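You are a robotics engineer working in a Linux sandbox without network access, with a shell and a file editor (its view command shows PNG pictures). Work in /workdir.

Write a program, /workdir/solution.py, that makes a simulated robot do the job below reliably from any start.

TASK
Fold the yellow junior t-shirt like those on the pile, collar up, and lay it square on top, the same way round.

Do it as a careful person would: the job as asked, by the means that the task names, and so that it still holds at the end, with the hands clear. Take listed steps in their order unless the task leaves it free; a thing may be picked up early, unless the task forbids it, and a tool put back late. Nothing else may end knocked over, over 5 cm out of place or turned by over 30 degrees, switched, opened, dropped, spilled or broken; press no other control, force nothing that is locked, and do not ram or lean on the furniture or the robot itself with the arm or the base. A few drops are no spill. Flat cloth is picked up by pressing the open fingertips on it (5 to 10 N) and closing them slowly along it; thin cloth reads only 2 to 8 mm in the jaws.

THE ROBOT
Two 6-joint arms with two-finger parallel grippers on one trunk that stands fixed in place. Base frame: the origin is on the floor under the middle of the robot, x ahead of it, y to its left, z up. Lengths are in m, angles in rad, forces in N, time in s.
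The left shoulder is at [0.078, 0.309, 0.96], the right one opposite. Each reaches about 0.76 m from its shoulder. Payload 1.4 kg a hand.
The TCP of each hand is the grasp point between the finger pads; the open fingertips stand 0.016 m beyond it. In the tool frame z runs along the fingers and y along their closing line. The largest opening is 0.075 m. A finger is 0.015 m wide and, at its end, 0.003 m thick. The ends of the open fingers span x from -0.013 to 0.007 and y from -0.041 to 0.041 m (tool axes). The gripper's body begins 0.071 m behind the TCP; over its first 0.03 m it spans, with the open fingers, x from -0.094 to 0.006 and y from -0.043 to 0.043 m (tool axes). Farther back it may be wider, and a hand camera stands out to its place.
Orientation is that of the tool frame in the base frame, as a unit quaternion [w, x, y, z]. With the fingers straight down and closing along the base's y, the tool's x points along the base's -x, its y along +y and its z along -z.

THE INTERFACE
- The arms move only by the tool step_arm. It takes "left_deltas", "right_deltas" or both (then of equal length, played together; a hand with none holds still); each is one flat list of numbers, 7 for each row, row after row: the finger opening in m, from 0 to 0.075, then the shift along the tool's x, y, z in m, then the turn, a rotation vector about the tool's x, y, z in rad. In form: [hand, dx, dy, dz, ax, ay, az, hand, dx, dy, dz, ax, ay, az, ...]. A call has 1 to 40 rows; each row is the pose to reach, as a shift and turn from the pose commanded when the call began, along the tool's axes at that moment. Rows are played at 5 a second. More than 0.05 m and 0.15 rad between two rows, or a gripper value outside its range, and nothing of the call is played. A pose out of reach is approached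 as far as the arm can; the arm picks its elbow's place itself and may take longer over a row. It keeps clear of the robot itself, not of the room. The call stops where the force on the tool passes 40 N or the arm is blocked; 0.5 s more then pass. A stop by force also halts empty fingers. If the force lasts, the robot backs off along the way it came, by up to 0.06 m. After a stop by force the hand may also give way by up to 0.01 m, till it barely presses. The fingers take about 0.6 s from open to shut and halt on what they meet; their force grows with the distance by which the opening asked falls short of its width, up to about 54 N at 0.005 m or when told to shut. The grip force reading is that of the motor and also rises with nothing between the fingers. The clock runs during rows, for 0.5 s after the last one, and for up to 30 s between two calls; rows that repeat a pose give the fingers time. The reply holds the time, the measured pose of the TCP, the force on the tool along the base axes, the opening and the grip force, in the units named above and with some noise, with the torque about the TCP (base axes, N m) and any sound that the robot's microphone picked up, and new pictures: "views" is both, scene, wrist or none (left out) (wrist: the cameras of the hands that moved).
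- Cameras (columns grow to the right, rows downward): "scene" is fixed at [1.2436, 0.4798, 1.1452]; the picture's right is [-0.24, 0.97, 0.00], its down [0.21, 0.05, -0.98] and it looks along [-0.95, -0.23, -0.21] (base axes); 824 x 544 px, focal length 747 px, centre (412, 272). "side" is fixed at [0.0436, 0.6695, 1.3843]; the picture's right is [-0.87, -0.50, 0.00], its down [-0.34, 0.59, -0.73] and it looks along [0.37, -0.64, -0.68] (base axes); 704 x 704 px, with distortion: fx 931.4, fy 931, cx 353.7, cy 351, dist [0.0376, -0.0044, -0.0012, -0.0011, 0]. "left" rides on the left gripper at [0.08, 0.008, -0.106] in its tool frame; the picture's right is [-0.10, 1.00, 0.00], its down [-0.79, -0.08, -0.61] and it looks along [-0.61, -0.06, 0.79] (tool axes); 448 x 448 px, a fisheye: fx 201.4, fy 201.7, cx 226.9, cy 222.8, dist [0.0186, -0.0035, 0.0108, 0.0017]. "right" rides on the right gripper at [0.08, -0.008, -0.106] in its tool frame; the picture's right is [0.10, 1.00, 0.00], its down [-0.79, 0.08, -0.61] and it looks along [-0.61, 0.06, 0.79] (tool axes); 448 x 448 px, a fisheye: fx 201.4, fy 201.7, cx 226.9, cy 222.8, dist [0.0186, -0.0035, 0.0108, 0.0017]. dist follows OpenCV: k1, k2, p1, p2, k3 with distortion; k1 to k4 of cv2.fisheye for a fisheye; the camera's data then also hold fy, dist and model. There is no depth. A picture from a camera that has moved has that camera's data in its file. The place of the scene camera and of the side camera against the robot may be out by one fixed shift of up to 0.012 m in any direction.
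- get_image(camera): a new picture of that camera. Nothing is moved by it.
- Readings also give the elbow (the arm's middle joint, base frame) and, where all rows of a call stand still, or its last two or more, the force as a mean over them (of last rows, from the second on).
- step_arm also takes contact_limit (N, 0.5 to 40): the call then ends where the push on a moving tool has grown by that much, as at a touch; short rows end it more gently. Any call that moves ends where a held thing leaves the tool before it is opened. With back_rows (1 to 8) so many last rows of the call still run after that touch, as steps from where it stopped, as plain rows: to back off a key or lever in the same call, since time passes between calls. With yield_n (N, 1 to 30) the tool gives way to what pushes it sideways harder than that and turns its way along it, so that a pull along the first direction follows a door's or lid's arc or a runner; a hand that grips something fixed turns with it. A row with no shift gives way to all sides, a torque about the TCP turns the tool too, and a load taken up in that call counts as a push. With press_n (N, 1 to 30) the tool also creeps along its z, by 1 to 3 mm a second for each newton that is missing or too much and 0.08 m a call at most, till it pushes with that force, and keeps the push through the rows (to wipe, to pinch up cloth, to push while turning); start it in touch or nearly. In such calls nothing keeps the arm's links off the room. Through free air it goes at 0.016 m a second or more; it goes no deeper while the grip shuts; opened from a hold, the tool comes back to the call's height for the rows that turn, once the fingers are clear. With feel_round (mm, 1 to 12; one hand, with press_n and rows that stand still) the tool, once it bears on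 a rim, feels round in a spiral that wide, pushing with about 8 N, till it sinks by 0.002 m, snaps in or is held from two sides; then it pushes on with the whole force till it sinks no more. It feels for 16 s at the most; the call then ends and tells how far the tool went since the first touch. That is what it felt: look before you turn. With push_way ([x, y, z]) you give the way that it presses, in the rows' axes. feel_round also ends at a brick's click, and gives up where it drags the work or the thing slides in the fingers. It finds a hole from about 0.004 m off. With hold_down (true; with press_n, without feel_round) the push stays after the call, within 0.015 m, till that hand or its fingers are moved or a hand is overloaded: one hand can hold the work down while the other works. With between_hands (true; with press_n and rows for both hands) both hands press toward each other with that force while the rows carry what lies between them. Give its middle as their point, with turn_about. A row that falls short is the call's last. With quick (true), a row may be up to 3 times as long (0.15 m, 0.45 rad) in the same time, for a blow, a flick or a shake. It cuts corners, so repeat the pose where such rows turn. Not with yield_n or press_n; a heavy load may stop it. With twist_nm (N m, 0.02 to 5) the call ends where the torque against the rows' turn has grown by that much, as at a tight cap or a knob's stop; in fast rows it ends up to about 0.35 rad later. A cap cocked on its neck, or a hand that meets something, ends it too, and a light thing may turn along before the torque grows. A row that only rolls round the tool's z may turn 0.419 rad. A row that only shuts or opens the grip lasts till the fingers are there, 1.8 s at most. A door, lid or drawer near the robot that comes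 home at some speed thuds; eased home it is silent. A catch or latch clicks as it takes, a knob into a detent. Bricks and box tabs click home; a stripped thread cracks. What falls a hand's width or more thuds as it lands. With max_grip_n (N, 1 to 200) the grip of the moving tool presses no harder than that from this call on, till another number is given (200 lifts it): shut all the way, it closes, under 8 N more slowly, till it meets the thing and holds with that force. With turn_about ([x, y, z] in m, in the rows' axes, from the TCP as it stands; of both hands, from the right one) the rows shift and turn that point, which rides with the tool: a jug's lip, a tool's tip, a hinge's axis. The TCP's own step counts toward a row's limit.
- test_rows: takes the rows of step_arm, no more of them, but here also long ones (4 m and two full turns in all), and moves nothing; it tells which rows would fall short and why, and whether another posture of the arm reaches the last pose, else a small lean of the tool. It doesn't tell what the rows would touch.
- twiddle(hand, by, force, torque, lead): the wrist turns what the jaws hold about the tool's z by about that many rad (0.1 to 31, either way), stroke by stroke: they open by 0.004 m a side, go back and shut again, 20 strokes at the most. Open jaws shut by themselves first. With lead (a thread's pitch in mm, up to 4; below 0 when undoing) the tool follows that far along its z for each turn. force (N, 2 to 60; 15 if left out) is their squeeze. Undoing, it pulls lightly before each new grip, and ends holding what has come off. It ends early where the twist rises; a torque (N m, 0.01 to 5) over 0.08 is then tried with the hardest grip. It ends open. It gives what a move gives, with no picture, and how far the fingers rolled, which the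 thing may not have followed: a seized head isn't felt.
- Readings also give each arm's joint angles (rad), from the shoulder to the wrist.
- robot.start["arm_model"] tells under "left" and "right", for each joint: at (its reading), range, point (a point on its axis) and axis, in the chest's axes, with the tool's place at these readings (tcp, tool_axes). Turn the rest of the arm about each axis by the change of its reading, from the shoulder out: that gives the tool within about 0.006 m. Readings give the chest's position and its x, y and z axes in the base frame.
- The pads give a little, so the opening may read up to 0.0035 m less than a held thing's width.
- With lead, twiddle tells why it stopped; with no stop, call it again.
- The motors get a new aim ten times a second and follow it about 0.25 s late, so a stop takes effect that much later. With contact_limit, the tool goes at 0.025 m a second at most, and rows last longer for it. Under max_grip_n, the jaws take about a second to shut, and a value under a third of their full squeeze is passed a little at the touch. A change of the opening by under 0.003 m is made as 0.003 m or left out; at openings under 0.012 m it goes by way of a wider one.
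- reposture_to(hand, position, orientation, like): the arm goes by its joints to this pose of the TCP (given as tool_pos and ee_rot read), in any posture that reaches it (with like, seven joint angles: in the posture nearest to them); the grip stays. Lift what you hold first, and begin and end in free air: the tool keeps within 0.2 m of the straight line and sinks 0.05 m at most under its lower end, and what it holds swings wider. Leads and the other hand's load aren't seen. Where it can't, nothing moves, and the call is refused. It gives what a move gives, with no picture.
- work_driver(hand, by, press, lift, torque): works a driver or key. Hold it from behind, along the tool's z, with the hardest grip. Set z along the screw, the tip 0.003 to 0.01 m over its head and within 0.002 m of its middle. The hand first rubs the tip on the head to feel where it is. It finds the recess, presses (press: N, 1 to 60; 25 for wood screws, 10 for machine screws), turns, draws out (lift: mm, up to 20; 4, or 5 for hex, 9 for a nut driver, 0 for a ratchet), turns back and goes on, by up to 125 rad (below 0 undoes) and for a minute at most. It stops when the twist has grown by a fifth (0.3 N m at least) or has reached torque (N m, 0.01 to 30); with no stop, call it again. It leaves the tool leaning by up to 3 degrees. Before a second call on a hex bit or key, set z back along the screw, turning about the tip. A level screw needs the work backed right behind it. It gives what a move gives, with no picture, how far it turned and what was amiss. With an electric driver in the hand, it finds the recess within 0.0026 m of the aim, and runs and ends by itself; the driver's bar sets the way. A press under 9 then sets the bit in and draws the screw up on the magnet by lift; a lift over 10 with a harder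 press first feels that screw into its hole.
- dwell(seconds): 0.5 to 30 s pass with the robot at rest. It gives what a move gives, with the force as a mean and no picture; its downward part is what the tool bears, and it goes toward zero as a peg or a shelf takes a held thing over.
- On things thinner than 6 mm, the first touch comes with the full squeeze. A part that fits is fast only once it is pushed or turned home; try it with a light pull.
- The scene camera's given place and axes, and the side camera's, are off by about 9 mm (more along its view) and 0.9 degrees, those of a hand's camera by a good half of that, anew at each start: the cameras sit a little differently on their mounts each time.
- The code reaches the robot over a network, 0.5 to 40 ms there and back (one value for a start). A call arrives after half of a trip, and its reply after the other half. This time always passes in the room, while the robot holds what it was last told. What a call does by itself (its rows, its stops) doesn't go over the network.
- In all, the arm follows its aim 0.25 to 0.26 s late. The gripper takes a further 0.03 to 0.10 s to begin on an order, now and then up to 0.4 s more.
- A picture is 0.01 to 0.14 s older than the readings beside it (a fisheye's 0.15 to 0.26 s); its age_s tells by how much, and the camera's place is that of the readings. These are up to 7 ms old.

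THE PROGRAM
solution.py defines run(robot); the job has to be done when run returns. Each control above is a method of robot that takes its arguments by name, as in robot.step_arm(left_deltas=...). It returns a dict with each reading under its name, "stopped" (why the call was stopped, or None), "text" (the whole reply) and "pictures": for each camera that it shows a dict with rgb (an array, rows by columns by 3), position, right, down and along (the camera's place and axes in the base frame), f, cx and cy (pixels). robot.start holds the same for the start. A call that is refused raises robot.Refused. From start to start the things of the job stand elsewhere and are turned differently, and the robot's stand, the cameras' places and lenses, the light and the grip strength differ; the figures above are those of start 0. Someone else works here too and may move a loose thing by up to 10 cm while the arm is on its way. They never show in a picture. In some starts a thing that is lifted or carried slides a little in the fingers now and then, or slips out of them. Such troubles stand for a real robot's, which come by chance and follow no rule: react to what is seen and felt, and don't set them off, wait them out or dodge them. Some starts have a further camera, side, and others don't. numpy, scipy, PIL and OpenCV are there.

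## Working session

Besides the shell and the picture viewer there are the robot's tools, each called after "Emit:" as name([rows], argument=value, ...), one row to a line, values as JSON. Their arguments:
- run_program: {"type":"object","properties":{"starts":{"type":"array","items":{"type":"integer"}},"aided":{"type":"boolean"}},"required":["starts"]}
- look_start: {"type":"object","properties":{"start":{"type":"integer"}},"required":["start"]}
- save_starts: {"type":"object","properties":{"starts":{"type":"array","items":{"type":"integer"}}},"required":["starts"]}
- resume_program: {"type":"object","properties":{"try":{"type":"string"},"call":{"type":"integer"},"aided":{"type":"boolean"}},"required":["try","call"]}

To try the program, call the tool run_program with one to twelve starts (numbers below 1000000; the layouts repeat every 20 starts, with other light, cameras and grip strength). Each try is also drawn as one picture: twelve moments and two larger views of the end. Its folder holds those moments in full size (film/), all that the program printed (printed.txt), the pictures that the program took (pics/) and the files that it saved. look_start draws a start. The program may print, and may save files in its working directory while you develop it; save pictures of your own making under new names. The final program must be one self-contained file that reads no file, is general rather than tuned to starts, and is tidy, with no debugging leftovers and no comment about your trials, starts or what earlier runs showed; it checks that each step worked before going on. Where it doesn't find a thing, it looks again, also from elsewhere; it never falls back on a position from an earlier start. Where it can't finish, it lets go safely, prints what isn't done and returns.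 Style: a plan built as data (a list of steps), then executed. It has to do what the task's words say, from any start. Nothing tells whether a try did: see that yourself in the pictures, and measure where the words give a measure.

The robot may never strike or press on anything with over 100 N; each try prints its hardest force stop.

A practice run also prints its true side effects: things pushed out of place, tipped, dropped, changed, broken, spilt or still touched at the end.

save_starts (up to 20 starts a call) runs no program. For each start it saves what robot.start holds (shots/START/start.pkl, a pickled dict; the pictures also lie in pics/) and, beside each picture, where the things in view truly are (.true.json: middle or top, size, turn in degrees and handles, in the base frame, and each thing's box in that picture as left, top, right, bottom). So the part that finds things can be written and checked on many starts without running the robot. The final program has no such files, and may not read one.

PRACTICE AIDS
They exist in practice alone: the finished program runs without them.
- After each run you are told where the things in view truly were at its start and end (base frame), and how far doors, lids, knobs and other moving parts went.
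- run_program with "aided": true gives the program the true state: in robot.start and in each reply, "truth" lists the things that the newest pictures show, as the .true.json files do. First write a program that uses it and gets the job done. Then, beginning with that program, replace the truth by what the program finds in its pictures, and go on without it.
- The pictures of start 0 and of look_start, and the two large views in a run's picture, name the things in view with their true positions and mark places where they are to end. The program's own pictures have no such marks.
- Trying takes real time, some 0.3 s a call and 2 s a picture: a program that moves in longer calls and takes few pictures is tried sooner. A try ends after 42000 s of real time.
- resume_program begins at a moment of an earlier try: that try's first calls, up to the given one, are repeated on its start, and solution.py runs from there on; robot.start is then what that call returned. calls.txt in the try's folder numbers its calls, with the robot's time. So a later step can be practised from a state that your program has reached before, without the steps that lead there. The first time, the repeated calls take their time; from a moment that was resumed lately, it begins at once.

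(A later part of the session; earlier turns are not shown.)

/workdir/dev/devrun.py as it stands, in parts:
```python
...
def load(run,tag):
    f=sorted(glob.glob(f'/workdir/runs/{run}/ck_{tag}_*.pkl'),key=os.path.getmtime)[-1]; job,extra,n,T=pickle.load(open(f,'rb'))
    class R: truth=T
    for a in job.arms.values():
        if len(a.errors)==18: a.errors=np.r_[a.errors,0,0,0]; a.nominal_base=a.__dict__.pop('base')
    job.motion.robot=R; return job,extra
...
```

```bash
cd /workdir; cat src/e_push.py src/f_site.py
```

```text
# ---------------------------------------------------------------- pushing the pile back

# A fingertip pushes on a face (0: toward the collar, then on round to the left), so far to the left
# of the pile's point of balance, over that distance.
Stroke = namedtuple("Stroke", "face side distance")
BALANCE = -0.008  # that point, from the pile's middle toward the collar
DEPTHS, SIDES_OF_FACE = HALF[[0, 1, 0, 1]] + [BALANCE, 0, -BALANCE, 0], np.array([0.054, 0.064, 0.054, 0.064])
GYRATION = 0.0061  # square of the radius at which the table's friction acts on the pile


def pushed(place, stroke, share=1.0):
    """Where a stroke, or a share of it, leaves the pile."""
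    distance = share * stroke.distance
    swing = -distance * stroke.side / GYRATION
    way, heading = place.heading + stroke.face * np.pi / 2 + swing / 2, place.heading + swing
    chord = (distance * np.sinc(swing / 2 / np.pi))[..., None] * unit(way)
    return Place(place.middle + chord + BALANCE * (unit(place.heading) - unit(heading)), heading)


def contact(place, stroke):
    """Where the fingertip is when it touches the pile, and which way it pushes."""
    way = place.heading + stroke.face * np.pi / 2
    offset = stroke.side[..., None] * unit(way + np.pi / 2) - DEPTHS[stroke.face][..., None] * unit(way)
    return place.middle + BALANCE * unit(place.heading) + offset, way


def misplacement(place, goal):
    return length(place.middle - goal.middle), abs(wrap(place.heading - goal.heading))


class Pusher:
    """Plans strokes on the pile's lowest shirt that take the pile to a goal."""

    # Without and with the folded shirt riding on it: the pile's top, the force that slides it, how near its goal it
    # should end, and how near to the arm's base and how far from it it can be pushed, by the angle between push and arm.
    ANGLES = rad([0, 30, 60, 90, 120, 150, 180])
    BARE = PILE_TOP + 0.003, 2.0, 0.03, [0.3, 0.25, 0.21, 0, 0, 0, 0], [0.74, 0.73, 0.69, 0.635, 0.52, 0.45, 0.41]
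    LADEN = PILE_TOP + 0.04, 2.4, 0.022, [0.38, 0.3, 0.24, 0, 0, 0, 0], [0.74, 0.72, 0.67, 0.555, 0.45, 0.39, 0.35]
    CELL, CELLS = np.array([0.02, 0.02, rad(10)]), np.array([35, 41, 29])  # the grid of places round the goal
    HOPELESS = 8.0
    # The corners of the closed fingertips, and the rest of the hand: fingers, body, rail, camera and wrist.
    FINGERTIPS = np.column_stack(combinations([-0.005, 0.01], [-0.004, 0.004], [0.0]))
    HAND = np.array([(x, side * y, -z) for side in (-1, 1) for x, y, z in [
        *((x, 0.006, z) for z in (0.025, 0.045, 0.065, 0.087) for x in (0.01, -0.01 - 0.93 * z)),
        (0.01, 0.043, 0.087), (-0.091, 0.043, 0.087), (-0.037, 0.068, 0.116), (-0.105, 0, 0.116),
        (0.075, 0.02, 0.1), (0.105, 0.02, 0.125), (-0.041, 0.04, 0.18)]])

    def __init__(self, arms, table, goal, load, obstacle=None):
        """Work out, for a grid of places, the cost of getting to the goal from each."""
        self.arms, self.table, self.goal, self.obstacle = arms, table, goal, obstacle
        self.top, self.force, self.tolerance, *self.reach = load
        self.failed = []  # where strokes began that came to grief
        self.visited = []  # where the pile has been
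        x, y, swing = combinations(*((np.arange(n) - n // 2) * cell for n, cell in zip(self.CELLS, self.CELL)))
        places = Place(goal.middle + np.column_stack([x, y, 0 * x]), goal.heading + swing)
        usable = np.nonzero((table.depth(places.middle) > 0.08) & (abs(places.middle[:, 0] - 0.5) < 0.26))[0]
        moves = []
        for stroke in map(Stroke._make, zip(*self.strokes(7, [0.02, 0.04, 0.065, 0.095]))):
            costs = self.cost(select(places, usable), stroke).min(0)
            starts = usable[np.isfinite(costs)]
            moves.append((starts.astype(np.int32), costs[np.isfinite(costs)].astype(np.float32),
                          self.cells(pushed(select(places, starts), stroke))))
        values = self.untidiness(places)
        for _ in range(14):
            self.values = ndimage.gaussian_filter(values.reshape(self.CELLS), 0.4)
            for starts, costs, ends in moves:
                values[starts] = np.minimum(values[starts], costs + self.lookup(ends))

    @staticmethod
    def strokes(sides, distances):
        """Strokes that keep well away from the pile's corners."""
        face, side, distance = combinations(np.arange(4), np.linspace(-1, 1, sides), distances)
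        strokes = Stroke(face, side * SIDES_OF_FACE[face], distance)
        return select(strokes, abs(pushed(Place(0, 0), strokes).heading) < 0.85)

    def cells(self, places):
        offsets = np.column_stack([(places.middle - self.goal.middle)[:, :2], wrap(places.heading - self.goal.heading)])
        return (offsets / self.CELL + self.CELLS // 2).T.astype(np.float32)

    def lookup(self, cells):
        return ndimage.map_coordinates(self.values, cells, order=1, cval=self.HOPELESS)

    def untidiness(self, place):
        """The cost of leaving the pile at a place."""
        away, askew = misplacement(place, self.goal)
        error = (away ** 2 + (0.12 * askew) ** 2) / self.tolerance ** 2
        return np.minimum(0.2 * error + 0.1 * error ** 2, self.HOPELESS)

    def remaining(self, places):
        """The cost of getting to the goal from each place."""
        return np.minimum(self.untidiness(places), self.lookup(self.cells(places)))

    def cost(self, place, stroke):
        """The cost of strokes for each hand."""
        margins, trespass = 1.0, 0.0
        for share in (0, 1):
            now = pushed(place, stroke, share)
            tip, way = contact(now, stroke)
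            offsets = tip - [[at(self.arms[hand].base, 0)] for hand in HANDS]
            near, far = (np.interp(abs(wrap(way - bearing(offsets))), self.ANGLES, limits) for limits in self.reach)
            for margin in (self.table.depth(now.middle) - 0.08, self.table.depth(tip - 0.03 * unit(way)),
                           tip[:, 0] - 0.245 - 0.11 * np.maximum(0, np.cos(way)), length(offsets) - near, far - length(offsets)):
                margins = np.minimum(margins, margin)
            if self.obstacle:
                points = np.concatenate([pile_points(now)[..., [0, 2, 6, 8], :], (tip - 0.03 * unit(way))[:, None]], 1)
                trespass += np.maximum(0, self.obstacle.depth(points).max(1) + 0.01)
        return np.where(margins < 0, np.inf,
                        0.13 + 10 * stroke.distance ** 2 + 6 * np.maximum(0, 0.02 - margins) + 10 * trespass)

    def next_stroke(self, place):
        """The best stroke, with its hand and path; None if the pile is best left where it is."""
        strokes = self.strokes(19, np.arange(0.018, 0.1, 0.011))
        ends = pushed(place, strokes)
        totals = self.cost(place, strokes) + self.remaining(ends)
        for away, askew in (misplacement(ends, earlier) for earlier in self.visited):
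            totals += 0.25 * np.exp(-(away / 0.035) ** 2 - (askew / 0.3) ** 2)
        self.visited.append(place)
        for tip in self.failed:
            totals += length(contact(place, strokes)[0] - tip) < 0.04
        for side, index in zip(*np.unravel_index(np.argsort(totals, axis=None)[:150], totals.shape)):
            if totals[side, index] < self.untidiness(place):
                path = self.path(HANDS[side], place, select(strokes, index))
                if path is not None:
                    return HANDS[side], select(strokes, index), path
        return None

    def postures(self, hand, tip, way):
        """Postures, with their costs, in which the closed fingertips alone touch the pile, and only its lowest shirt."""
        arm = self.arms[hand]
        heading = bearing(tip - arm.base)
        yaw, tilt, lean = combinations(rad(np.arange(-110, 111, 10)), rad([13, 20, 28, 36, 44]), rad(np.arange(-10, 51, 10)))
        frames = spin(-tilt[:, None] * unit(way + np.pi / 2)) @ downward(heading + yaw, lean, heading)
        ends, body = (points @ frames.transpose(0, 2, 1) for points in (self.FINGERTIPS, self.HAND))
        leading = ends[np.arange(len(ends)), (ends @ unit(way)).argmax(1)]
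        lowest = ends[..., 2].min(1)
        q, _ = solved = arm.solve(tip - np.column_stack([leading[:, :2], lowest]), frames)
        freedom = np.minimum(arm.freedom(*solved, arm.pose(q).tip, frames), 2.8 - q[:, 2])
        heights = body[..., 2] - lowest[:, None]
        behind = np.minimum(*((leading[:, None] - body) @ unit(way + error) for error in (-0.2, 0.2)))
        clearance = np.minimum(np.maximum(TABLE + heights - self.top - 0.01, behind - 0.2 * heights),
                               heights - 0.008 + 0.1 * self.HAND[:, 2]).min(1)
        fault = 40 * np.maximum(0, 0.08 - freedom) + 300 * np.maximum(0, np.maximum(-clearance, leading[:, 2] - lowest - 0.009))
        steepness = 0.6 * np.maximum(0, 0.45 - (behind / heights)[:, self.HAND[:, 2] == -0.025].min(1))
        return q, fault + 0.2 * (1 + frames[:, 2, 2]) + 30 * np.maximum(0, 0.003 - clearance) + steepness

    def path(self, hand, place, stroke):
        """The hand's poses from before a stroke till after it, and the forces it exerts; None if it has none."""
        tips, ways = contact(pushed(place, stroke, np.array([0, 0, 0.25, 0.5, 0.75, 1, 1])), stroke)
        ahead, loaded = np.array([[-0.025, 0, 0.003, 0.003, 0.003, 0.003, -0.02], [0, 0.3, 1, 1, 1, 1, 0]])
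        layers = []
        for tip, way in zip(tips + ahead[:, None] * unit(ways) + TABLE * UP, ways):
            q, cost = self.postures(hand, tip, way)
            q, cost = q[cost < 1], cost[cost < 1]
            if not len(q):
                return None
            totals = cost[None] + (layers[-1][2][:, None] + ((q - layers[-1][0][:, None]) ** 2).sum(-1) if layers else 0)
            layers.append((q, totals.argmin(0), totals.min(0)))
        choice, path = layers[-1][2].argmin(), []
        for q, came_from, _ in layers[::-1]:
            path.insert(0, q[choice])
            choice = came_from[choice]
        if abs(np.diff(path, axis=0)).max() < 0.9:
            return self.arms[hand].pose(np.array(path)), self.force * loaded[:, None] * unit(ways)
        return None
# ---------------------------------------------------------------- where the shirt is laid

# A way of laying down what hangs from both hands, which stand abreast, from a place on that level;
# the last two fields give the area covered.
Laying = namedtuple("Laying", "width lean level path extent half_width")
# A stop on its path. Distance ahead, height and the fingers' forward tilt are for both hands, or for the left and the right.
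Stop = namedtuple("Stop", "ahead height tilt aside", defaults=(0, 0))

BY_SLEEVES = Laying(0.42, 10, TABLE, [(-0.04, 0.44, 0), (-0.08, 0.34, 0), (0.19, 0.07, 0), (0.23, 0.035, 0)], (0, 0.3), 0.2)
BY_HEM = Laying(0.31, 10, TABLE, [(0.25, 0.47, 0), (0.4, 0.44, 0), (0.38, 0.38, 0), (0.03, 0.05, 0), (0, 0.02, 0)],
                (0, 0.4), 0.22)
IN_HALF = Laying(0.28, 10, TABLE, [(0.12, 0.3), (0.175, 0.26), (0.145, 0.205), (0.1, 0.168), (0, 0.135, 10),
                                   (-0.085, 0.045, 20), (-0.11, 0.02, 22)], (-0.155, 0.14), 0.22)
BY_SIDE = Laying(0.148, 23, TABLE, [(-0.09, 0.05, 0), (-0.02, 0.2, 0), (0.02, 0.36, 0)], (0, 0), 0)
ON_PILE = Laying(0.157, 22, PILE_TOP, [
    (-0.05, 0.33, 45, 0.005), (-0.05, (0.29, 0.26), 45, 0.01), ((-0.01, -0.02), (0.25, 0.218), 50, 0.015),
    ((0.06, 0.07), (0.205, 0.192), 50, 0.015), ((0.114, 0.162), (0.162, 0.172), 50, 0.015),
    ((0.082, 0.105), 0.135, 50, 0.01), (0.03, 0.1, 52), (-0.03, 0.07, 55), (-0.07, 0.035, 55)], (0, 0), 0)


def waypoints(laying, place):
    path = []
    for stop in (Stop(*entry) for entry in laying.path):
        path.append({})
        for hand, ahead, height, tilt in zip(HANDS, *(np.broadcast_to(value, 2) for value in stop[:3])):
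            middle = at(place.middle, laying.level) + turn(2, place.heading) @ [ahead, stop.aside, height]
            path[-1][hand] = abreast(middle, place.heading, laying.width, rad(laying.lean), rad(tilt))[hand]
    return path


def crosswise(place):
    """The same place, facing the shirt's right side."""
    return Place(place.middle, place.heading - np.pi / 2)


def side_grip(place):
    """The hands on the left fold line of the shirt folded in half."""
    return abreast(at(place.middle + FOLD_LINE * unit(place.heading + np.pi / 2), TABLE), place.heading - np.pi / 2,
                   0.14, rad(25))


def strain(motion, path, grip=None):
    """How hard it is for the arms to go along a path and to pinch with given poses."""
    costs = np.array([motion.choose(poses)[1] for poses in path])
    total = 0.04 * costs.sum() + np.maximum(0, costs - 3.2).sum() + costs[-1]
    return total + (2 * motion.choose(grip, level=12)[1] if grip else 0)


def places(xs, ys, headings):
    x, y, heading = combinations(xs, ys, rad(headings))
    return Place(np.column_stack([x, y, 0 * x]), heading)


def overlap(laying, sites, pile):
    """How far the area covered at each site reaches into the pile's room."""
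    local = (pile_points(pile) - sites.middle[:, None]) @ turn(2, sites.heading)
    inside = np.minimum(np.minimum(local[..., 0] - laying.extent[0], laying.extent[1] - local[..., 0]),
                        laying.half_width - abs(local[..., 1]))
    return np.maximum(0, inside.max(1) + 0.02)


def clear_of(pile, laying, site):
    """The site, moved ahead as far as the pile's true place calls for."""
    sites = Place(site.middle + np.outer(np.arange(0, 0.061, 0.01), unit(site.heading)), np.full(7, site.heading))
    return select(sites, overlap(laying, sites, pile).argmin())


def cheapest(costs, further):
    """The index whose cost, with its further cost, is the least."""
    best = np.inf, None
    for i in np.argsort(costs):
        if costs[i] < best[0]:
            best = min(best, (costs[i] + further(i), i))
    return best[1]


def spreading_site(motion, table, piles, laying, borne, grip):
    """Where the shirt's near end is best laid: it needs the table from so far ahead, and is taken up so far ahead."""
    sites = places(np.arange(0.28, 0.56, 0.03), np.arange(-0.2, 0.33, 0.04), np.arange(-15, 61, 15))
    costs = 30 * np.maximum(0, -table.depth(rectangle(sites, borne, grip + 0.15, 0.19)).min(1))
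    costs += sum(40 * overlap(laying, sites, pile) for pile in piles)
    costs += 3 * abs(sites.middle[:, 0] + grip - 0.36) + 4 * (sites.middle[:, 1] - 0.08) ** 2 + 0.6 * sites.heading ** 2

    def effort(i):
        site = select(sites, i)
        path = waypoints(laying, site)
        return strain(motion, [path[1], path[-1]],
                      abreast(at(site.middle + grip * unit(site.heading), TABLE), site.heading, 0.28, rad(10)))

    return select(sites, cheapest(costs, effort))


def folding_sites(motion, table, pusher):
    """Places for the shirt folded in half and for the pile beside it, where both arms work best."""
    halves = places(np.arange(0.44, 0.59, 0.035), np.arange(-0.1, 0.19, 0.04), [35, 45, 55])
    overhang = np.maximum(0, -table.depth(rectangle(halves, -0.1, 0.2, 0.14)).min(1))
    half_costs = 30 * overhang
    for i in np.nonzero(overhang < 0.04)[0]:
        site = select(halves, i)
        half_costs[i] += strain(motion, [waypoints(IN_HALF, site)[k] for k in (1, -1)], side_grip(site))
    half_costs[overhang >= 0.04] = np.inf
    piles = places(np.arange(0.37, 0.59, 0.03), np.arange(-0.36, 0.37, 0.04), [50, 60, 70, 80])
    pile_costs = np.where(table.depth(piles.middle) > 0.1, pusher.remaining(piles) + (piles.middle[:, 1] > 0), np.inf)
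    pairs = np.array([half_costs + 40 * overlap(IN_HALF, halves, pile) for pile in map(Place._make, zip(*piles))])
    pile_costs += pairs.min(1)
    best = np.inf, None
    for i in np.argsort(pile_costs):
        if pile_costs[i] < best[0]:
            path = waypoints(ON_PILE, crosswise(select(piles, i)))
            best = min(best, (pile_costs[i] + strain(motion, [path[k] for k in (0, 4, -1)]), i))
    return select(halves, pairs[best[1]].argmin()), select(piles, best[1]), best[0]
```

```bash
cd /workdir; cat src/g_job.py src/h_plan.py; cat dev/devrun.py; cat solution.py
```

```text
# ---------------------------------------------------------------- the job

# Where the right hand looks round at first (the left mirrors it): fingertip, yaw, tilt, way of the tilt.
SURVEY = [((0.42, -0.14, 0.97), 0, 0, 0), ((0.50, -0.26, 0.98), 95, 15, 0), ((0.56, -0.24, 1.08), 15, 50, 15),
          ((0.60, -0.20, 0.95), -60, 35, 10), ((0.33, -0.20, 0.93), 50, 20, 100), ((0.42, -0.36, 0.97), -105, 0, 0),
          ((0.42, -0.42, 0.99), -15, 20, -105)]


# How cloth is pinched (lean of the fingers, their opening) and drawn taut (step in width, pull on the hands).
Hold = namedtuple("Hold", "lean jaws stride tension")
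SLEEVES, HEM, SIDES = Hold(36, 0.05, 0.05, 0.028), Hold(10, 0.035, 0.03, 0.02), Hold(10, 0.032, 0.02, 0.018)
ANY_CLOTH, FOUR_LAYERS = 0.0009, 0.005  # the least that the shut jaws read


def other(hand):
    return HANDS[hand == "left"]


class Job:
    log = hook = staticmethod(lambda *a: None)  # DEV

    def __init__(self, robot):
        self.motion = Motion(robot)
        self.arms = self.motion.arms
        self.lenses = {hand: Lens(robot.start["pictures"][hand], self.arms[hand].pose(self.motion.reading(hand)))
                       for hand in HANDS}
        self.calibration = Calibration(self.arms)
        self.table = self.shirt = None  # outlines
        self.middle, self.heading = None, 0.0  # where the loose shirt lies
        self.pile = self.home = None  # where the pile is, and where it belongs
        self.half_site = self.pile_site = None  # where the shirt is folded in half, and the pile waits for it
        self.way_back = None  # plans the pushes that take the pile home
        self.top_print = None  # once the shirt is on the pile: the pile's place as seen from the shirt's
        self.failures = 0  # how often the present step has failed

    # ---- looking

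    def photograph(self, joints, hands=None):
        """Go to these joints and take a picture with each of the hands."""
        self.motion.jaws.update(dict.fromkeys(joints, Lens.JAWS))
        self.motion.glide(joints, hold=2, views="wrist")
        readings = {hand: self.motion.reading(hand) for hand in HANDS}
        views = [View(hand, self.lenses[hand], self.motion.reply["pictures"][hand]["rgb"], readings, self.arms)
                 for hand in hands or joints]
        self.calibration.place(views)
        for view in views:
            self.calibration.add(view)
        return views

    def look(self, points, spots):
        """Look at points from above a spot for each hand; a hand with none keeps out of the way."""
        options = {hand: self.lenses[hand].vantages(arm, points, spots[hand]) if hand in spots
                   else (arm.parked[None], np.zeros(1)) for hand, arm in self.arms.items()}
        return self.photograph(self.motion.pick(options)[0], spots)

    def nearer_hand(self, point):
        return min(HANDS, key=lambda hand: length(point - self.arms[hand].base))

    def tie(self, sights, z):
        for part in (1, 2):
            self.calibration.tie([sight.view for sight in sights], [sight[part] for sight in sights], z)
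        self.calibration.fit()

    def look_everywhere(self):
        views = []
        for tip, yaw, tilt, toward in SURVEY:
            poses = {hand: Pose(np.array(tip) * [1, side, 1] + 0.03 * self.failures * UP,
                                downward(rad(side * yaw + 10 * self.failures), rad(tilt), rad(side * toward)))
                     for hand, side in zip(HANDS, (-1, 1))}
            views += self.photograph(self.motion.choose(poses)[0])
        self.calibration.fit()
        return views

    def survey(self):
        """Look all round: find the arms' errors, the pile, the table and the loose shirt."""
        views = self.look_everywhere()
        sights = agreeing(prints(views, PRINT_LEVEL, (0.4, 0), 1.0), PRINT_LEVEL)
        if not sights:
            raise Setback("the pile is not in sight")
        self.tie(sights, PRINT_LEVEL)
        self.pile = place_of(sights, PRINT_LEVEL)
        self.table = find_table(views, self.pile.middle)
        self.middle = Shape(views, Plot(self.pile.middle, 0.7, 0.004), self.table, self.pile).middle
        self.find_pile(both=True)
        self.choose_sites()

    def choose_sites(self):
        self.way_back = Pusher(self.arms, self.table, self.pile, Pusher.LADEN)
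        self.half_site, self.pile_site, _ = folding_sites(self.motion, self.table, self.way_back)

    def look_round(self, reach):
        """Look at the loose shirt from four sides."""
        points = at(self.middle, TABLE) + np.vstack([reach * unit(np.arange(8) * np.pi / 4), np.zeros(3)])
        self.calibration.forget_shirts()
        views = []
        for way in rad([45, 135]):
            views += self.look(points, {"left": self.middle + 0.14 * unit(way), "right": self.middle - 0.14 * unit(way)})
        self.calibration.fit()
        return views

    def find_shirt(self, reach, z=None):
        """Find the loose shirt's outline; if its print shows on the level z, give the place that it tells."""
        views = self.look_round(reach)
        sights = agreeing(prints(views, z, self.middle, 0.18), z) if z else []
        sights = [sight for sight in sights if length(at(sight.view.ground(sight.flag, z), 0) - self.pile.middle) > 0.12]
        if sights:
            self.tie(sights, z)
        try:
            self.shirt = Shape(views, Plot(self.middle, 0.4, 0.002), self.table, self.pile)
        except Setback:
            self.middle = Shape(self.look_everywhere(), Plot(self.middle, 0.8, 0.004), self.table, self.pile).middle
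            raise
        self.middle = self.shirt.middle
        return self.shirt.squared(place_of(sights, z)) if sights else None

    # ---- the shirt

    def take(self, spots, jaws, least=ANY_CLOTH):
        """Pinch the cloth at a spot for each hand."""
        spots, cost = self.motion.levelled(spots)
        self.log('   take cost %.2f' % cost)
        if cost > 6:
            raise Setback("the hands cannot reach the shirt")
        self.motion.pinch(spots, jaws)
        self.log('   took', [self.motion.opening(hand) for hand in HANDS])
        if min(self.motion.opening(hand) for hand in spots) < least:
            raise Setback("a hand got too little cloth")

    def carry(self, path, **options):
        """Move the cloth that the hands hold."""
        try:
            self.motion.carry(path, **options)
        except Setback as setback:
            raise Crumpled(setback) from setback
        if min(self.motion.opening(hand) for hand in path[0]) < ANY_CLOTH:
            raise Crumpled("the cloth slipped out of a hand")

    def hang_and_lay(self, left, right, hold, laying, site):
        """Pinch the cloth at two spots, lift it, draw it taut by feel, and lay it down."""
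        width = length(left - right)
        spots = abreast(at((left + right) / 2, TABLE), bearing(left - right) - np.pi / 2, width, rad(hold.lean))
        self.take(spots, hold.jaws)
        path = [{hand: Pose(tip + height * UP, frame) for hand, (tip, frame) in spots.items()} for height in (0.02, 0.14)]
        while width < 0.56:
            self.carry(path + waypoints(laying._replace(width=width), site)[:1])
            excess = self.motion.tension() - hold.tension
            self.log('   width %.3f tension %.3f' % (width, excess + hold.tension))
            if excess > -0.008:
                width -= np.clip(excess / 0.6, -0.02, 0.04)
                break
            path, width = [], width + hold.stride
        self.hook('hang')
        self.carry(waypoints(laying._replace(width=width), site))
        self.motion.let_go(HANDS)
        self.laid(laying, site)

    def laid(self, laying, site):
        self.middle, self.heading = site.middle + np.mean(laying.extent) * unit(site.heading), site.heading

    def open_site(self):
        return spreading_site(self.motion, self.table, [self.pile], BY_SLEEVES, -0.02, 0.02)

    def open_out(self):
        """Hang the shirt up by its sleeves, and lay it down with the hem toward the robot."""
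        seen = self.find_shirt(0.12 if self.shirt is None else 0.2, TABLE + 0.008 if self.shirt else None)
        self.hook('heap')
        inset, cuff = 0.011 + 0.006 * self.failures, self.shirt.cuff()
        if seen and self.shirt.area > 0.05:
            spots = [self.shirt.outermost(seen.heading + way) - 2 * inset * unit(seen.heading + way) for way in (1.4, -1.4)]
        else:
            corner, along, inward = cuff or (self.shirt.farthest(self.middle), 0, 0)
            far = self.shirt.farthest(corner)
            way = (corner - far) / length(corner - far)
            spots = corner + (0.03 * along + 0.017 * inward if cuff else -inset * way), far + inset * way
        self.hang_and_lay(*sorted(spots, key=lambda spot: -spot[1]), SLEEVES, BY_SLEEVES, self.open_site())

    def spread(self):
        """Hang the shirt up by its hem, and lay it out flat with the collar away from the robot."""
        site = spreading_site(self.motion, self.table, [self.pile, self.pile_site], BY_HEM, 0.08, 0.19)
        self.find_shirt(0.18)
        self.hook('hem')
        left, right = self.shirt.end(self.heading)
        across = (left - right) / length(left - right)
        inward, inset = np.cross(across, UP), 0.02 + 0.006 * self.failures
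        self.hang_and_lay(left + inset * (inward - across), right + inset * (inward + across), HEM, BY_HEM, site)

    def find_print(self, reach, z):
        seen = self.find_shirt(reach, z)
        self.hook('print')
        if not seen:
            raise Crumpled("the print does not show")
        return seen

    def fold_in_half(self):
        """Lift the shirt by the line across its middle, and lay it down with the collar half on top."""
        middle, heading = seen = self.find_print(0.2, TABLE + 0.005)
        line = crosswise(Place(middle - 0.124 * unit(heading), heading))
        edges = np.array(self.shirt.span(line, 0.02))
        self.log('   flat', seen, edges, self.shirt.covers(seen, -0.26, 0.055, 0.135), self.shirt.area)
        if self.shirt.covers(seen, -0.26, 0.055, 0.135) < 0.98 - 0.02 * self.failures or np.ptp(edges) > 0.37:
            raise Crumpled("the shirt does not lie flat")
        self.hang_and_lay(*(line.middle + edge * unit(line.heading) for edge in edges + [0.022, -0.022]),
                          SIDES, IN_HALF, clear_of(self.pile, IN_HALF, self.half_site))

    def fold_onto_pile(self):
        """Lift the shirt by one fold line, so that this side falls behind, and lay it on the pile over the other."""
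        self.find_pile(both=True)
        seen = self.find_print(0.17, TABLE + 0.015)
        back, front = self.shirt.span(seen, 0.08)
        self.log('   half', seen, back, front, self.shirt.span(seen, 0.2), self.shirt.covers(seen, back + 0.012, 0.05, 0.135))
        if not 0.195 < np.ptp(self.shirt.span(seen, 0.2)) < 0.26 or self.shirt.covers(seen, back + 0.012, 0.05, 0.135) < 0.96:
            raise Crumpled("the shirt is not folded in half")
        edge = self.shirt.span(Place(seen.middle + FOLD_LINE * unit(seen.heading + np.pi / 2), seen.heading), 0.02)[0]
        grip = edge + 0.091 - 0.005 * self.failures
        self.log('   edge %.3f' % edge)
        held = Place(seen.middle + grip * unit(seen.heading), seen.heading)
        goal = Place(self.pile.middle + (grip - (front + back) / 2 + 0.014) * unit(self.pile.heading), self.pile.heading)
        path = waypoints(ON_PILE, crosswise(goal))
        self.take(side_grip(held), 0.074, FOUR_LAYERS - 0.0004 * self.failures)
        self.carry(waypoints(BY_SIDE, crosswise(held)) + path[:1])
        self.hook('hang')
        self.carry(path[1:], speed=0.11, exact=True)
        self.motion.let_go(HANDS, 0.025)
        self.middle, self.top_print = self.pile.middle, (np.zeros(3), 0.0)

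    def inspect(self):
        """Look how the folded shirt lies on the pile."""
        z = PILE_TOP + 0.025
        sights = agreeing(prints(self.look_round(0.15), z, self.middle, 0.1), z)
        self.hook('laid')
        if not sights:
            raise Setback("the print does not show")
        seen = place_of(sights, z)
        self.top_print = (self.pile.middle - seen.middle) @ turn(2, seen.heading), wrap(self.pile.heading - seen.heading)
        self.log('   top print', self.top_print)

    def free_hands(self):
        """Lay down what the hands still hold, let go and rise."""
        shut = [hand for hand in HANDS if self.motion.jaws[hand] == 0]
        holding = [hand for hand in shut if self.motion.opening(hand) >= ANY_CLOTH]
        if any(self.motion.height(hand) > TABLE + 0.11 for hand in holding):
            site, width = self.open_site(), length(self.motion.pose("left").tip - self.motion.pose("right").tip)
            self.motion.rise(HANDS)
            self.motion.carry(waypoints(BY_SLEEVES._replace(width=width), site))
            self.laid(BY_SLEEVES, site)
        if shut:
            self.motion.let_go(shut)
        self.motion.rise(HANDS)

    # ---- the pile

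    def find_pile(self, both=False):
        """Look where the pile has got to, from further sides if need be."""
        z = PRINT_LEVEL if self.top_print is None else PILE_TOP + 0.02
        middle, hand = self.pile.middle, self.nearer_hand(self.pile.middle)
        points = rectangle(self.pile, -0.09, 0.04, 0.07) + z * UP
        self.calibration.forget_shirts()
        for aside in ([0, 0, 0], [0.1, -0.08, 0], [-0.1, -0.08, 0], [0, 0.12, 0]):
            views = self.look(points, {hand: middle + aside})
            if both:
                views += self.look(points, {other(hand): middle + aside})
            sights = agreeing(prints(views, z, middle, 0.16), z)
            if sights:
                if len(sights) > 1 and self.top_print is None:
                    self.tie(sights, z)
                seen = place_of(sights, z)
                offset, swing = self.top_print or (np.zeros(3), 0)
                self.pile = Place(seen.middle + turn(2, seen.heading) @ offset, seen.heading + swing)
                return
        raise Setback("the pile is not in sight")

    def push_pile(self, pusher):
        """Push the pile, stroke by stroke, till no stroke takes it nearer to its goal."""
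        if self.failures:
            self.find_pile()
        for _ in range(18):
            best = pusher.next_stroke(self.pile)
            if not best:
                break
            hand, stroke, (poses, forces) = best
            self.motion.jaws[hand] = 0.002
            self.motion.hover({hand: select(poses, 0)}, park=True)
            pusher.failed.append(contact(self.pile, stroke)[0])
            self.motion.push(hand, poses, forces)
            pusher.failed.pop()
            self.pile = pushed(self.pile, stroke)
            self.log('   stroke', hand, stroke, self.pile)
            self.find_pile()
            self.hook('pushed')
        away, askew = misplacement(self.pile, pusher.goal)
        if away > 0.045 or askew > rad(25):
            raise Setback("the pile is not where it should be")

    def fetch_pile(self):
        """Slide the pile to where both hands can lay the shirt on it."""
        if self.home is None:
            before = self.pile
            self.find_pile()
            self.home = self.pile
            if misplacement(before, self.home)[0] > 0.015:
                self.choose_sites()
        self.find_shirt(0.2)
        self.push_pile(Pusher(self.arms, self.table, self.pile_site, Pusher.BARE, Outline(flat(self.shirt.rim[::25]))))

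    def return_pile(self):
        if self.home:
            self.push_pile(self.way_back)
# ---------------------------------------------------------------- the plan

Step = namedtuple("Step", "name action tries")
PLAN = [
    Step("find the pile and the loose shirt", Job.survey, 3),
    Step("open the shirt out", Job.open_out, 4),
    Step("spread the shirt flat", Job.spread, 4),
    Step("slide the pile to where both hands reach it", Job.fetch_pile, 3),
    Step("fold the shirt in half", Job.fold_in_half, 4),
    Step("fold its sides under and lay it on the pile", Job.fold_onto_pile, 4),
    Step("check the folded shirt", Job.inspect, 2),
    Step("slide the pile back to its place", Job.return_pile, 3),
]
ANEW, TIDY_UP = 1, len(PLAN) - 1  # the steps to go on with when the shirt is crumpled, and when a step is given up


def run(robot):
    job = Job(robot)
    execute(job)  # DEV


def execute(job, number=0):  # DEV
    robot = job.motion.robot  # DEV
    failures, undone = dict.fromkeys(PLAN, 0), []
    number = 0
    while number < len(PLAN):
        step = PLAN[number]
        job.failures = failures[step]
        job.log('>>', step.action.__name__)
        try:
            step.action(job)
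            number += 1
        except (Setback, robot.Refused) as setback:
            print(f"Could not {step.name}: {setback}")
            job.log('>> SETBACK', repr(setback))
            job.hook('setback')
            failures[step] += 1
            if failures[step] == step.tries:
                undone += PLAN[number:max(TIDY_UP, number + 1)]
                number = max(TIDY_UP, number + 1)
            elif isinstance(setback, Crumpled):
                number = ANEW
            try:
                job.free_hands()
            except (Setback, robot.Refused) as trouble:
                print(f"Could not lay the shirt down: {trouble}")
    print("Not done: " + "; ".join(step.name for step in undone) if undone else "The shirt lies folded on the pile.")
"""dev only: checkpoints and logging around the job"""
import sys,os,glob,pickle,copyreg,time,traceback; sys.path.insert(0,'/workdir/dev')
import main
from main import *
from spy import Spy,log
np.set_printoptions(precision=3,suppress=True,linewidth=200)
def P(p): return '(%.3f %.3f %.0f)'%(*p.middle[:2],np.degrees(wrap(p.heading)))
def truth(job):
    T=job.motion.robot.truth or []
    sh=[t for t in T if t['name'].startswith('yellow')]; pl=sorted([t for t in T if t['name'].startswith('folded')],key=lambda t:-t['centre'][2])
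    return (sh[0] if sh else None),(Place(at(pl[0]['centre'],0),rad(pl[0]['yaw']+90)) if pl else None)
class Pk(pickle.Pickler):
    def __init__(s,f,keep): super().__init__(f); s.keep=keep
    def reducer_override(s,o):
        if isinstance(o,Spy): return (type(None),())
        if isinstance(o,View) and not any(o is k for k in s.keep): return (copyreg._reconstructor,(View,object,None),{k:v for k,v in o.__dict__.items() if k not in('rgb','clear','yellow','red','green')})
        return NotImplemented
def key(r): return '%.1f_%.3f_%.3f'%(r['clock'],r['left_tool_pos'][0],r['right_tool_pos'][1])
def save(job,tag,extra=None,keep=8):
    r=job.motion.reply; job.motion.reply={k:v for k,v in r.items() if k!='pictures'}
    with open(f'ck_{tag}_{key(r)}.pkl','wb') as f: Pk(f,job.calibration.views[-keep:]).dump((job,extra,job.motion.robot.n,job.motion.robot.truth))
    job.motion.reply=r; log(f'== CK {tag} call {job.motion.robot.n} t={r["clock"]}')
def start(robot):
    spy=Spy(robot)
    if robot.start['clock']==0: return Job(spy),None
    s=os.getcwd().split('_start')[1]; c=[]
    for f in glob.glob(f'/workdir/runs/*_start{s}/ck_*.pkl'):
        t,x,y=map(float,f[:-4].split('_')[-3:]); c.append((abs(t-robot.start['clock'])*.002+abs(x-robot.start['left_tool_pos'][0])+abs(y-robot.start['right_tool_pos'][1]),-os.path.getmtime(f),f))
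    d,_,f=min(c); job,extra,spy.n,_=pickle.load(open(f,'rb')); log('resumed',f,d)
    job.motion.robot=spy; job.motion.reply=robot.start
    return job,extra
def load(run,tag):
    f=sorted(glob.glob(f'/workdir/runs/{run}/ck_{tag}_*.pkl'),key=os.path.getmtime)[-1]; job,extra,n,T=pickle.load(open(f,'rb'))
    class R: truth=T
    for a in job.arms.values():
        if len(a.errors)==18: a.errors=np.r_[a.errors,0,0,0]; a.nominal_base=a.__dict__.pop('base')
    job.motion.robot=R; return job,extra
def L(job): return [(*t['centre'][:2],(t['yaw']+270)%360-180) for t in sorted([t for t in job.motion.robot.truth if t['name'].startswith('folded')],key=lambda t:-t['centre'][2])]
def layers(job): return ' '.join('(%.3f %.3f %.0f)'%l for l in L(job))

def brief(job):
    sh,_=truth(job)
    return 'open %.2f hem %s sleeves %s neck %s'%(sh['lies_open'],*[np.array(sh['own_corners'])[k:k+2].tolist() for k in(0,2)],sh['neck'])+' corners %s top %s'%(sh['corners'],sh['top_z']) if sh else '-'
def hook(job,tag):
    if tag=='hang': job.motion.robot.get_image(camera='scene')
    elif tag=='setback': job.motion.robot.get_image(camera='scene'); return
    elif tag=='pushed': log('  pile',P(job.pile),'true',layers(job)); return
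    else: log('  truth',brief(job),'pile',P(job.pile),layers(job))
    job.count=getattr(job,'count',0)+1; save(job,tag+(str(job.count) if tag=='hang' else ''),keep=4)
Job.log=Motion.log=staticmethod(log); Job.hook=hook

def steps(job,*names):
    try:
        for n in names: log('>>',n); getattr(job,n)()
        log('>> done')
    except Exception as e:
        log('>> FAILED',repr(e),traceback.format_exc()[-600:])
    import resource; log('mem',resource.getrusage(0).ru_maxrss//1024,'cpu',round(time.process_time()))
def number(): return int(os.getcwd().split('_start')[1].split('_')[0])

def go(job,first=0):
    job.__dict__.setdefault('failures',0)
    try: execute(job,first); log('>> done')
    except Exception as e: log('>> CRASH',repr(e),traceback.format_exc()[-900:])
    log('  final',brief(job),layers(job))

def snap(m):
    for c in HANDS: m.robot.get_image(camera=c)
def closeups():
    take,lg=Job.take,Motion.let_go
    def take2(s,*a,**k): take(s,*a,**k); snap(s.motion)
    def let_go(m,hands,*a): snap(m); lg(m,hands,*a); snap(m)
    Job.take=take2; Motion.let_go=let_go

def lay(job,path,film=False,speed=.11,width=.16,lean=20,**kw):
    """from the 'hang' checkpoint of the last fold"""
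    m=job.motion; mid=(m.pose('left').tip+m.pose('right').tip)/2; u=unit(job.pile.heading)
    goal=Place(job.pile.middle+((mid-job.pile.middle)@u)*u,job.pile.heading)
    W=[waypoints(Laying(width,lean,PILE_TOP,[p[:3]],(0,0),0),crosswise(Place(goal.middle+(p[3] if len(p)>3 else 0)*u,goal.heading)))[0] for p in path]
    for part in ([[w] for w in W] if film else [W]):
        job.carry(part,speed=speed,exact=True,**kw)
        if film:
            m.robot.get_image(camera='scene')
            log('   at',*[np.round((m.arms[h].pose(m.reached(h)).tip-at(job.pile.middle,PILE_TOP))@turn(2,job.pile.heading-np.pi/2),3) for h in HANDS],*[np.round(np.degrees(np.arcsin(m.pose(h).frame[:,2]@unit(job.pile.heading-np.pi/2)))) for h in HANDS])
    m.let_go(HANDS,.025); job.middle,job.top_print=job.pile.middle,(np.zeros(3),0.); job.inspect()
def runno(): return int(os.path.basename(os.getcwd()).split('_')[0])
import sys; sys.path.insert(0,'/workdir/dev')
from devrun import *
def pat(job,hand,along,left,depth,jaws):
    m=job.motion; p=at(job.pile.middle,PILE_TOP)+turn(2,job.pile.heading)@[along,left,depth]
    best=None
    spots,c=m.levelled({hand:Pose(p,downward(job.pile.heading+(np.pi if False else 0)))})
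    m.jaws[hand]=jaws; m.hover({hand:Pose(spots[hand].tip+.04*UP,spots[hand].frame)},park=True)
    m.carry([spots],.06,hold=5); log('   pat',c,m.height(hand)-PILE_TOP,m.lag(hand))
    m.rise([hand])
def run(robot):
    job,_=start(robot)
    for stage,(depth,jaws) in enumerate(((0.004,.03),(-.02,.03))):
        pat(job,'right',-.092,.07,depth,jaws); job.motion.robot.get_image(camera='scene'); log(brief(job))
        pat(job,'right',-.092,-.065,depth,jaws); job.motion.robot.get_image(camera='scene'); log(brief(job))
        pat(job,'right',-.092,0,depth,jaws)
        job.inspect()
```

```bash
cd /workdir; cat dev/relief.py dev/laid.py dev/build.py dev/ed.py dev/spy.py; grep -h "took" runs/08[01]_start*/log.txt | head -0; for d in runs/07[15]_start* runs/08[01]_start*; do echo -n "$(basename $d) "; grep -h "took" $d/log.txt | head -2 | tr -d '\n' | sed 's/took//g; s/  */ /g'; echo; done | column -c 200
```

```text
#!/usr/bin/env python3
"""relief.py size RUN..: stereo height maps of the laid shirt"""
from devrun import *
from geo import sheet
from laid import rel
def relief(views,place,R=.15,cell=.002,levels=np.arange(-.016,.07,.002)):
    a=np.arange(R,-R-1e-6,-cell); g=np.stack(np.meshgrid(a,a,[0.],indexing='ij'),-1)[:,:,0]@turn(2,place.heading).T+at(place.middle,PILE_TOP)
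    logs=[np.log(v.rgb[...,:2].mean(-1)+8).astype('f4') for v in views]; S=[]
    for h in levels:
        F=[];W=[]
        for v,l in zip(views,logs):
            x=v.sample(l,g+h*UP); x=x-cv2.GaussianBlur(x,(0,0),2.); x/=np.sqrt(cv2.GaussianBlur(x*x,(0,0),2.)+1e-5)
            w=v.sample(v.yellow,g+h*UP); F.append(x*w)
        s=sum(F)**2-sum(f*f for f in F); S.append(cv2.GaussianBlur(s,(0,0),2.5)/12)
    S=ndimage.gaussian_filter1d(np.array(S),.8,axis=0)
    return levels[S.argmax(0)],S.max(0)
if __name__=='__main__':
  ims=[]
  for r in sys.argv[2:]:
   for d in sorted(glob.glob(f'/workdir/runs/{r}*' if '_' in r else f'/workdir/runs/{int(r):03d}_start*')):
    job,_=load(os.path.basename(d),'laid'); sh,pl=truth(job); t=time.time(); H,C=relief(job.calibration.views[-4:],pl)
    im=cv2.applyColorMap(np.clip((H+.016)/.076*255,0,255).astype('u1'),cv2.COLORMAP_TURBO)[...,::-1].copy(); im[C<.08]=128
    im=cv2.resize(im,(400,400),interpolation=cv2.INTER_NEAREST); cv2.rectangle(im,(74,47),(326,353),(255,255,255),1)
    cv2.putText(im,d[14:].replace('_start','/')+' top %d'%((sh['top_z']-PILE_TOP)*1e3),(5,18),0,.6,(255,255,255),2); ims.append(im)
  bar=cv2.applyColorMap(np.repeat(np.linspace(255,0,400).astype('u1')[:,None],400,1),cv2.COLORMAP_TURBO)[...,::-1].copy()
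  for h in range(0,60,10): cv2.putText(bar,str(h),(5,int(400-(h+16)/76*400)+5),0,.6,(0,0,0),2)
  sheet(ims+[bar],5,'/workdir/v/s.png',int(sys.argv[1]))
#!/usr/bin/env python3
"""laid.py MODE size rundirs: top views (collar up) of the half-folded (h), laid (l) state, raw pictures (r); prints sizes against the pile"""
from devrun import *
from geo import sheet
def top(v,place,z,R,n=400):
    a=np.linspace(R,-R,n); g=np.stack(np.meshgrid(a,a,[0.],indexing='ij'),-1)[:,:,0]@turn(2,place.heading).T+at(place.middle,z)
    return v.sample(v.rgb,g).astype('u1'),lambda p:tuple(((R-((np.array(p)[:3]-at(place.middle,0))@turn(2,place.heading))[1::-1])/(2*R)*(n-1)).astype(int).tolist())
def rel(p,pl): return np.round((np.array(p)-at(pl.middle,PILE_TOP))@turn(2,pl.heading)*1e3).astype(int).tolist()
if __name__=='__main__':
  ims=[]; mode=sys.argv[1]
  for run in sys.argv[3:]:
    if '_' not in run: runs=[os.path.basename(d) for d in sorted(glob.glob(f'/workdir/runs/{int(run):03d}_start*'))]
    else: runs=[run]
    for run in runs:
      for k in mode:
        try: job,_=load(run,{'h':'print','l':'laid','r':'laid','L':'laid','R':'laid'}[k])
        except IndexError: continue
        sh,pl=truth(job); V=job.calibration.views[-4:]; V=sorted(V,key=lambda v:length(at(v.position-job.middle,0)))
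        if k in'rR':
            for v in (V if k=='R' else V[-1:]):
                c=v.pixels(at(pl.middle,.8)); ims.append(cv2.resize(cv2.getRectSubPix(v.rgb,(230,230),tuple(map(float,c))),(400,400),interpolation=cv2.INTER_CUBIC))
            continue
        place=Place(job.middle,job.half_site.heading) if k=='h' else pl
        for v in V[:2 if k=='L' else 1]:
            im,px=top(v,place,.755 if k=='h' else .825,.25 if k=='h' else .16)
            if k!='h': cv2.polylines(im,[np.array([px(p) for p in pile_points(pl)[[0,2,8,6]]])],True,(255,0,255),1)
            for p,c in zip(list(sh['own_corners'])+[sh['neck']],[(0,0,0),(0,0,0),(255,0,0),(0,0,255),(255,255,255)]): cv2.circle(im,px(p),3,c,-1)
            for p in sh['corners']: cv2.circle(im,px(p),3,(0,255,255),1)
            cv2.putText(im,run.replace('_start','/'),(5,18),0,.6,(255,255,255),2); ims.append(im)
        if k in 'lL': print(run,'mid',rel(sh['centre'],pl),'size',sh.get('size'),'yaw',sh.get('yaw'),'corners',[rel(p,pl) for p in sh['corners']],'top',sh['top_z'])
  sheet(ims,4,'/workdir/v/s.png',int(sys.argv[2]))
"""join src/*.py into dev/main.py (with dev hooks) and dev/final.py (without)"""
import glob,re
s='\n\n'.join(open(f).read() for f in sorted(glob.glob('/workdir/src/*.py')))
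open('/workdir/dev/main.py','w').write(s.replace("    number = 0\n    while number","    while number"))
s=s.replace('  # DEV\n\n\ndef execute','  # DEV\ndef execute')
s=''.join(l for l in s.splitlines(True) if not re.search(r'# DEV|(self|job)\.(log|hook)\(',l))
s=re.sub(r'(class \w+:\n)\n',r'\1',s)
open('/workdir/dev/final.py','w').write(s)
def sub(p,*pairs):
    p='/workdir/src/'+p; s=open(p).read()
    for a,b in zip(pairs[::2],pairs[1::2]):
        assert s.count(a)==1,(p,a,s.count(a))
        s=s.replace(a,b)
    open(p,'w').write(s)
def between(p,a,b,new):
    p='/workdir/src/'+p; s=open(p).read(); assert s.count(a)==1,(a,s.count(a)); i=s.index(a); j=s.index(b,i+1) if b else len(s)
    open(p,'w').write(s[:i]+new+s[j:])
"""dev only: robot proxy that logs calls and keeps pictures"""
import time,pickle,zlib,numpy as np
def log(*a):
    with open('log.txt','a') as f: print(*a,file=f)
class Spy:
    def __init__(s,robot): s.r=robot; s.start=robot.start; s.Refused=robot.Refused; s.m=None; s.n=0; s.truth=robot.start.get('truth')
    def __getattr__(s,name):
        f=getattr(s.r,name)
        def call(**kw):
            t=time.time(); o=f(**kw); s.n+=1
            if o.get('truth'): s.truth=o['truth']
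            if 'clock' in o and name!='test_rows':
                rows=max([len(v)//7 for k,v in kw.items() if k.endswith('_deltas')]+[0])
                log(f"  [{s.n}] {name} t={o['clock']} real={time.time()-t:.0f} rows={rows} stop={o.get('stopped')}",
                  *[f"{h[0]}:{np.round(o[h+'_tool_pos'],3).tolist()} F{np.round(o.get(h+'_mean force',o[h+'_force'])).astype(int).tolist()} g{o[h+'_opening']}" for h in('left','right') if h+'_deltas' in kw or kw.get('hand')==h])
                for l in o['text'].split('\n'):
                    if any(k in l for k in('out of reach','short','sound','thud')): log('     !',l[:300])
            return o
        return callbash: column: command not found
```

```bash
cd /workdir; for d in runs/07[15]_start* runs/08[01]_start*; do echo -n "$(basename $d | sed 's/_start/\//') "; grep -h "took" $d/log.txt | head -2 | tr -d '\n' | sed 's/took//g; s/  */ /g; s/0\.00//g'; echo -n " | "; done | fold -w 200; echo; python3 - <<'E'
import json,glob
f=sorted(glob.glob('/workdir/shots/*/pics/*side*.true.json'))[0]; print(json.dumps(json.load(open(f)))[:2500])
E
```

```text
071/101  [37, 34] [39, 32] | 071/102  [37, 37] [27, 31] | 071/105  [39, 37] [32, 31] | 071/108  [34, 4] [34, 28] | 071/109  [37, 34] [32, 32] | 071/111  [36, 36] [31, 31] | 071/112  [37, 35] [25, 3] |
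 071/113  [36, 36] [22, 4] | 071/115  [35, 35] [27, 26] | 071/117  [38, 4] [31, 35] | 075/121  [34, 34] [44, 31] | 075/122  [36, 34] [42, 28] | 075/123  [35, 59] [31, 22] | 075/127  [42, 27] [32, 36] 
| 075/130  [36, 4] [46, 31] | 075/131  [36, 42] [31, 26] | 075/134  [35, 49] [18, 32] | 075/136  [36, 37] [32, 36] | 075/138  [4, 46] [37, 46] | 075/139  [4, 36] [29, 32] | 080/141  [34, 36] [36, 29] 
| 080/142  [35, 38] [32, 3] | 080/143  [37, 3] [34, 34] | 080/145  [41, 36] [32, 31] | 080/147  [35, 23] [38, 38] | 080/148  [34, 37] [27, 31] | 080/149  [36, 36] [2, 32] | 080/151  [36, 4] [32, 29] |
 080/152  [37, 37] [22, 33] | 080/154  [38, 46] [3, 34] | 081/161  [34, 36] [29, 31] | 081/162  [35, 35] [25, 3] | 081/163  [39, 62] [18, 31] | 081/165  [42, 38] [32, 35] | 081/167  [36, 34] [31, 31] 
| 081/169  [35, 37] [2, 33] | 081/170  [33, 37] [3, 3] | 081/171  [36, 42] [22, 31] | 081/172  [35, 38] [22, 35] | 081/174  [42, 35] [35, 32] | 081/176  [36, 4] [38, 32] | 081/179  [37, 43] [25, 28] |
 
{"time_s": 0.0, "things": [{"name": "yellow junior t-shirt", "centre": [0.365, 0.343, 0.77], "corners": [[0.267, 0.39, 0.745], [0.31, 0.263, 0.756], [0.478, 0.335, 0.75], [0.397, 0.456, 0.747]], "top_z": 0.843, "own_corners": [[0.351, 0.309, 0.742], [0.389, 0.337, 0.742], [0.456, 0.342, 0.741], [0.277, 0.381, 0.741]], "lies_open": 0.21, "neck": [0.379, 0.406, 0.741], "box": [95, 449, 354, 668]}, {"name": "folded yellow t-shirt", "centre": [0.538, 0.168, 0.792], "size": [0.189, 0.229, 0.021], "yaw": -35.0, "tilt": 0, "foot_top_z": [0.782, 0.802], "box": [170, 249, 309, 352]}, {"name": "folded yellow t-shirt", "centre": [0.534, 0.172, 0.771], "size": [0.189, 0.229, 0.021], "yaw": -33.0, "tilt": 0, "foot_top_z": [0.758, 0.783], "box": [205, 333, 316, 398]}, {"name": "folded yellow t-shirt",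 "centre": [0.542, 0.174, 0.75], "size": [0.189, 0.229, 0.021], "yaw": -36.0, "tilt": 0, "foot_top_z": [0.738, 0.762], "box": [87, 373, 297, 410]}]}
```

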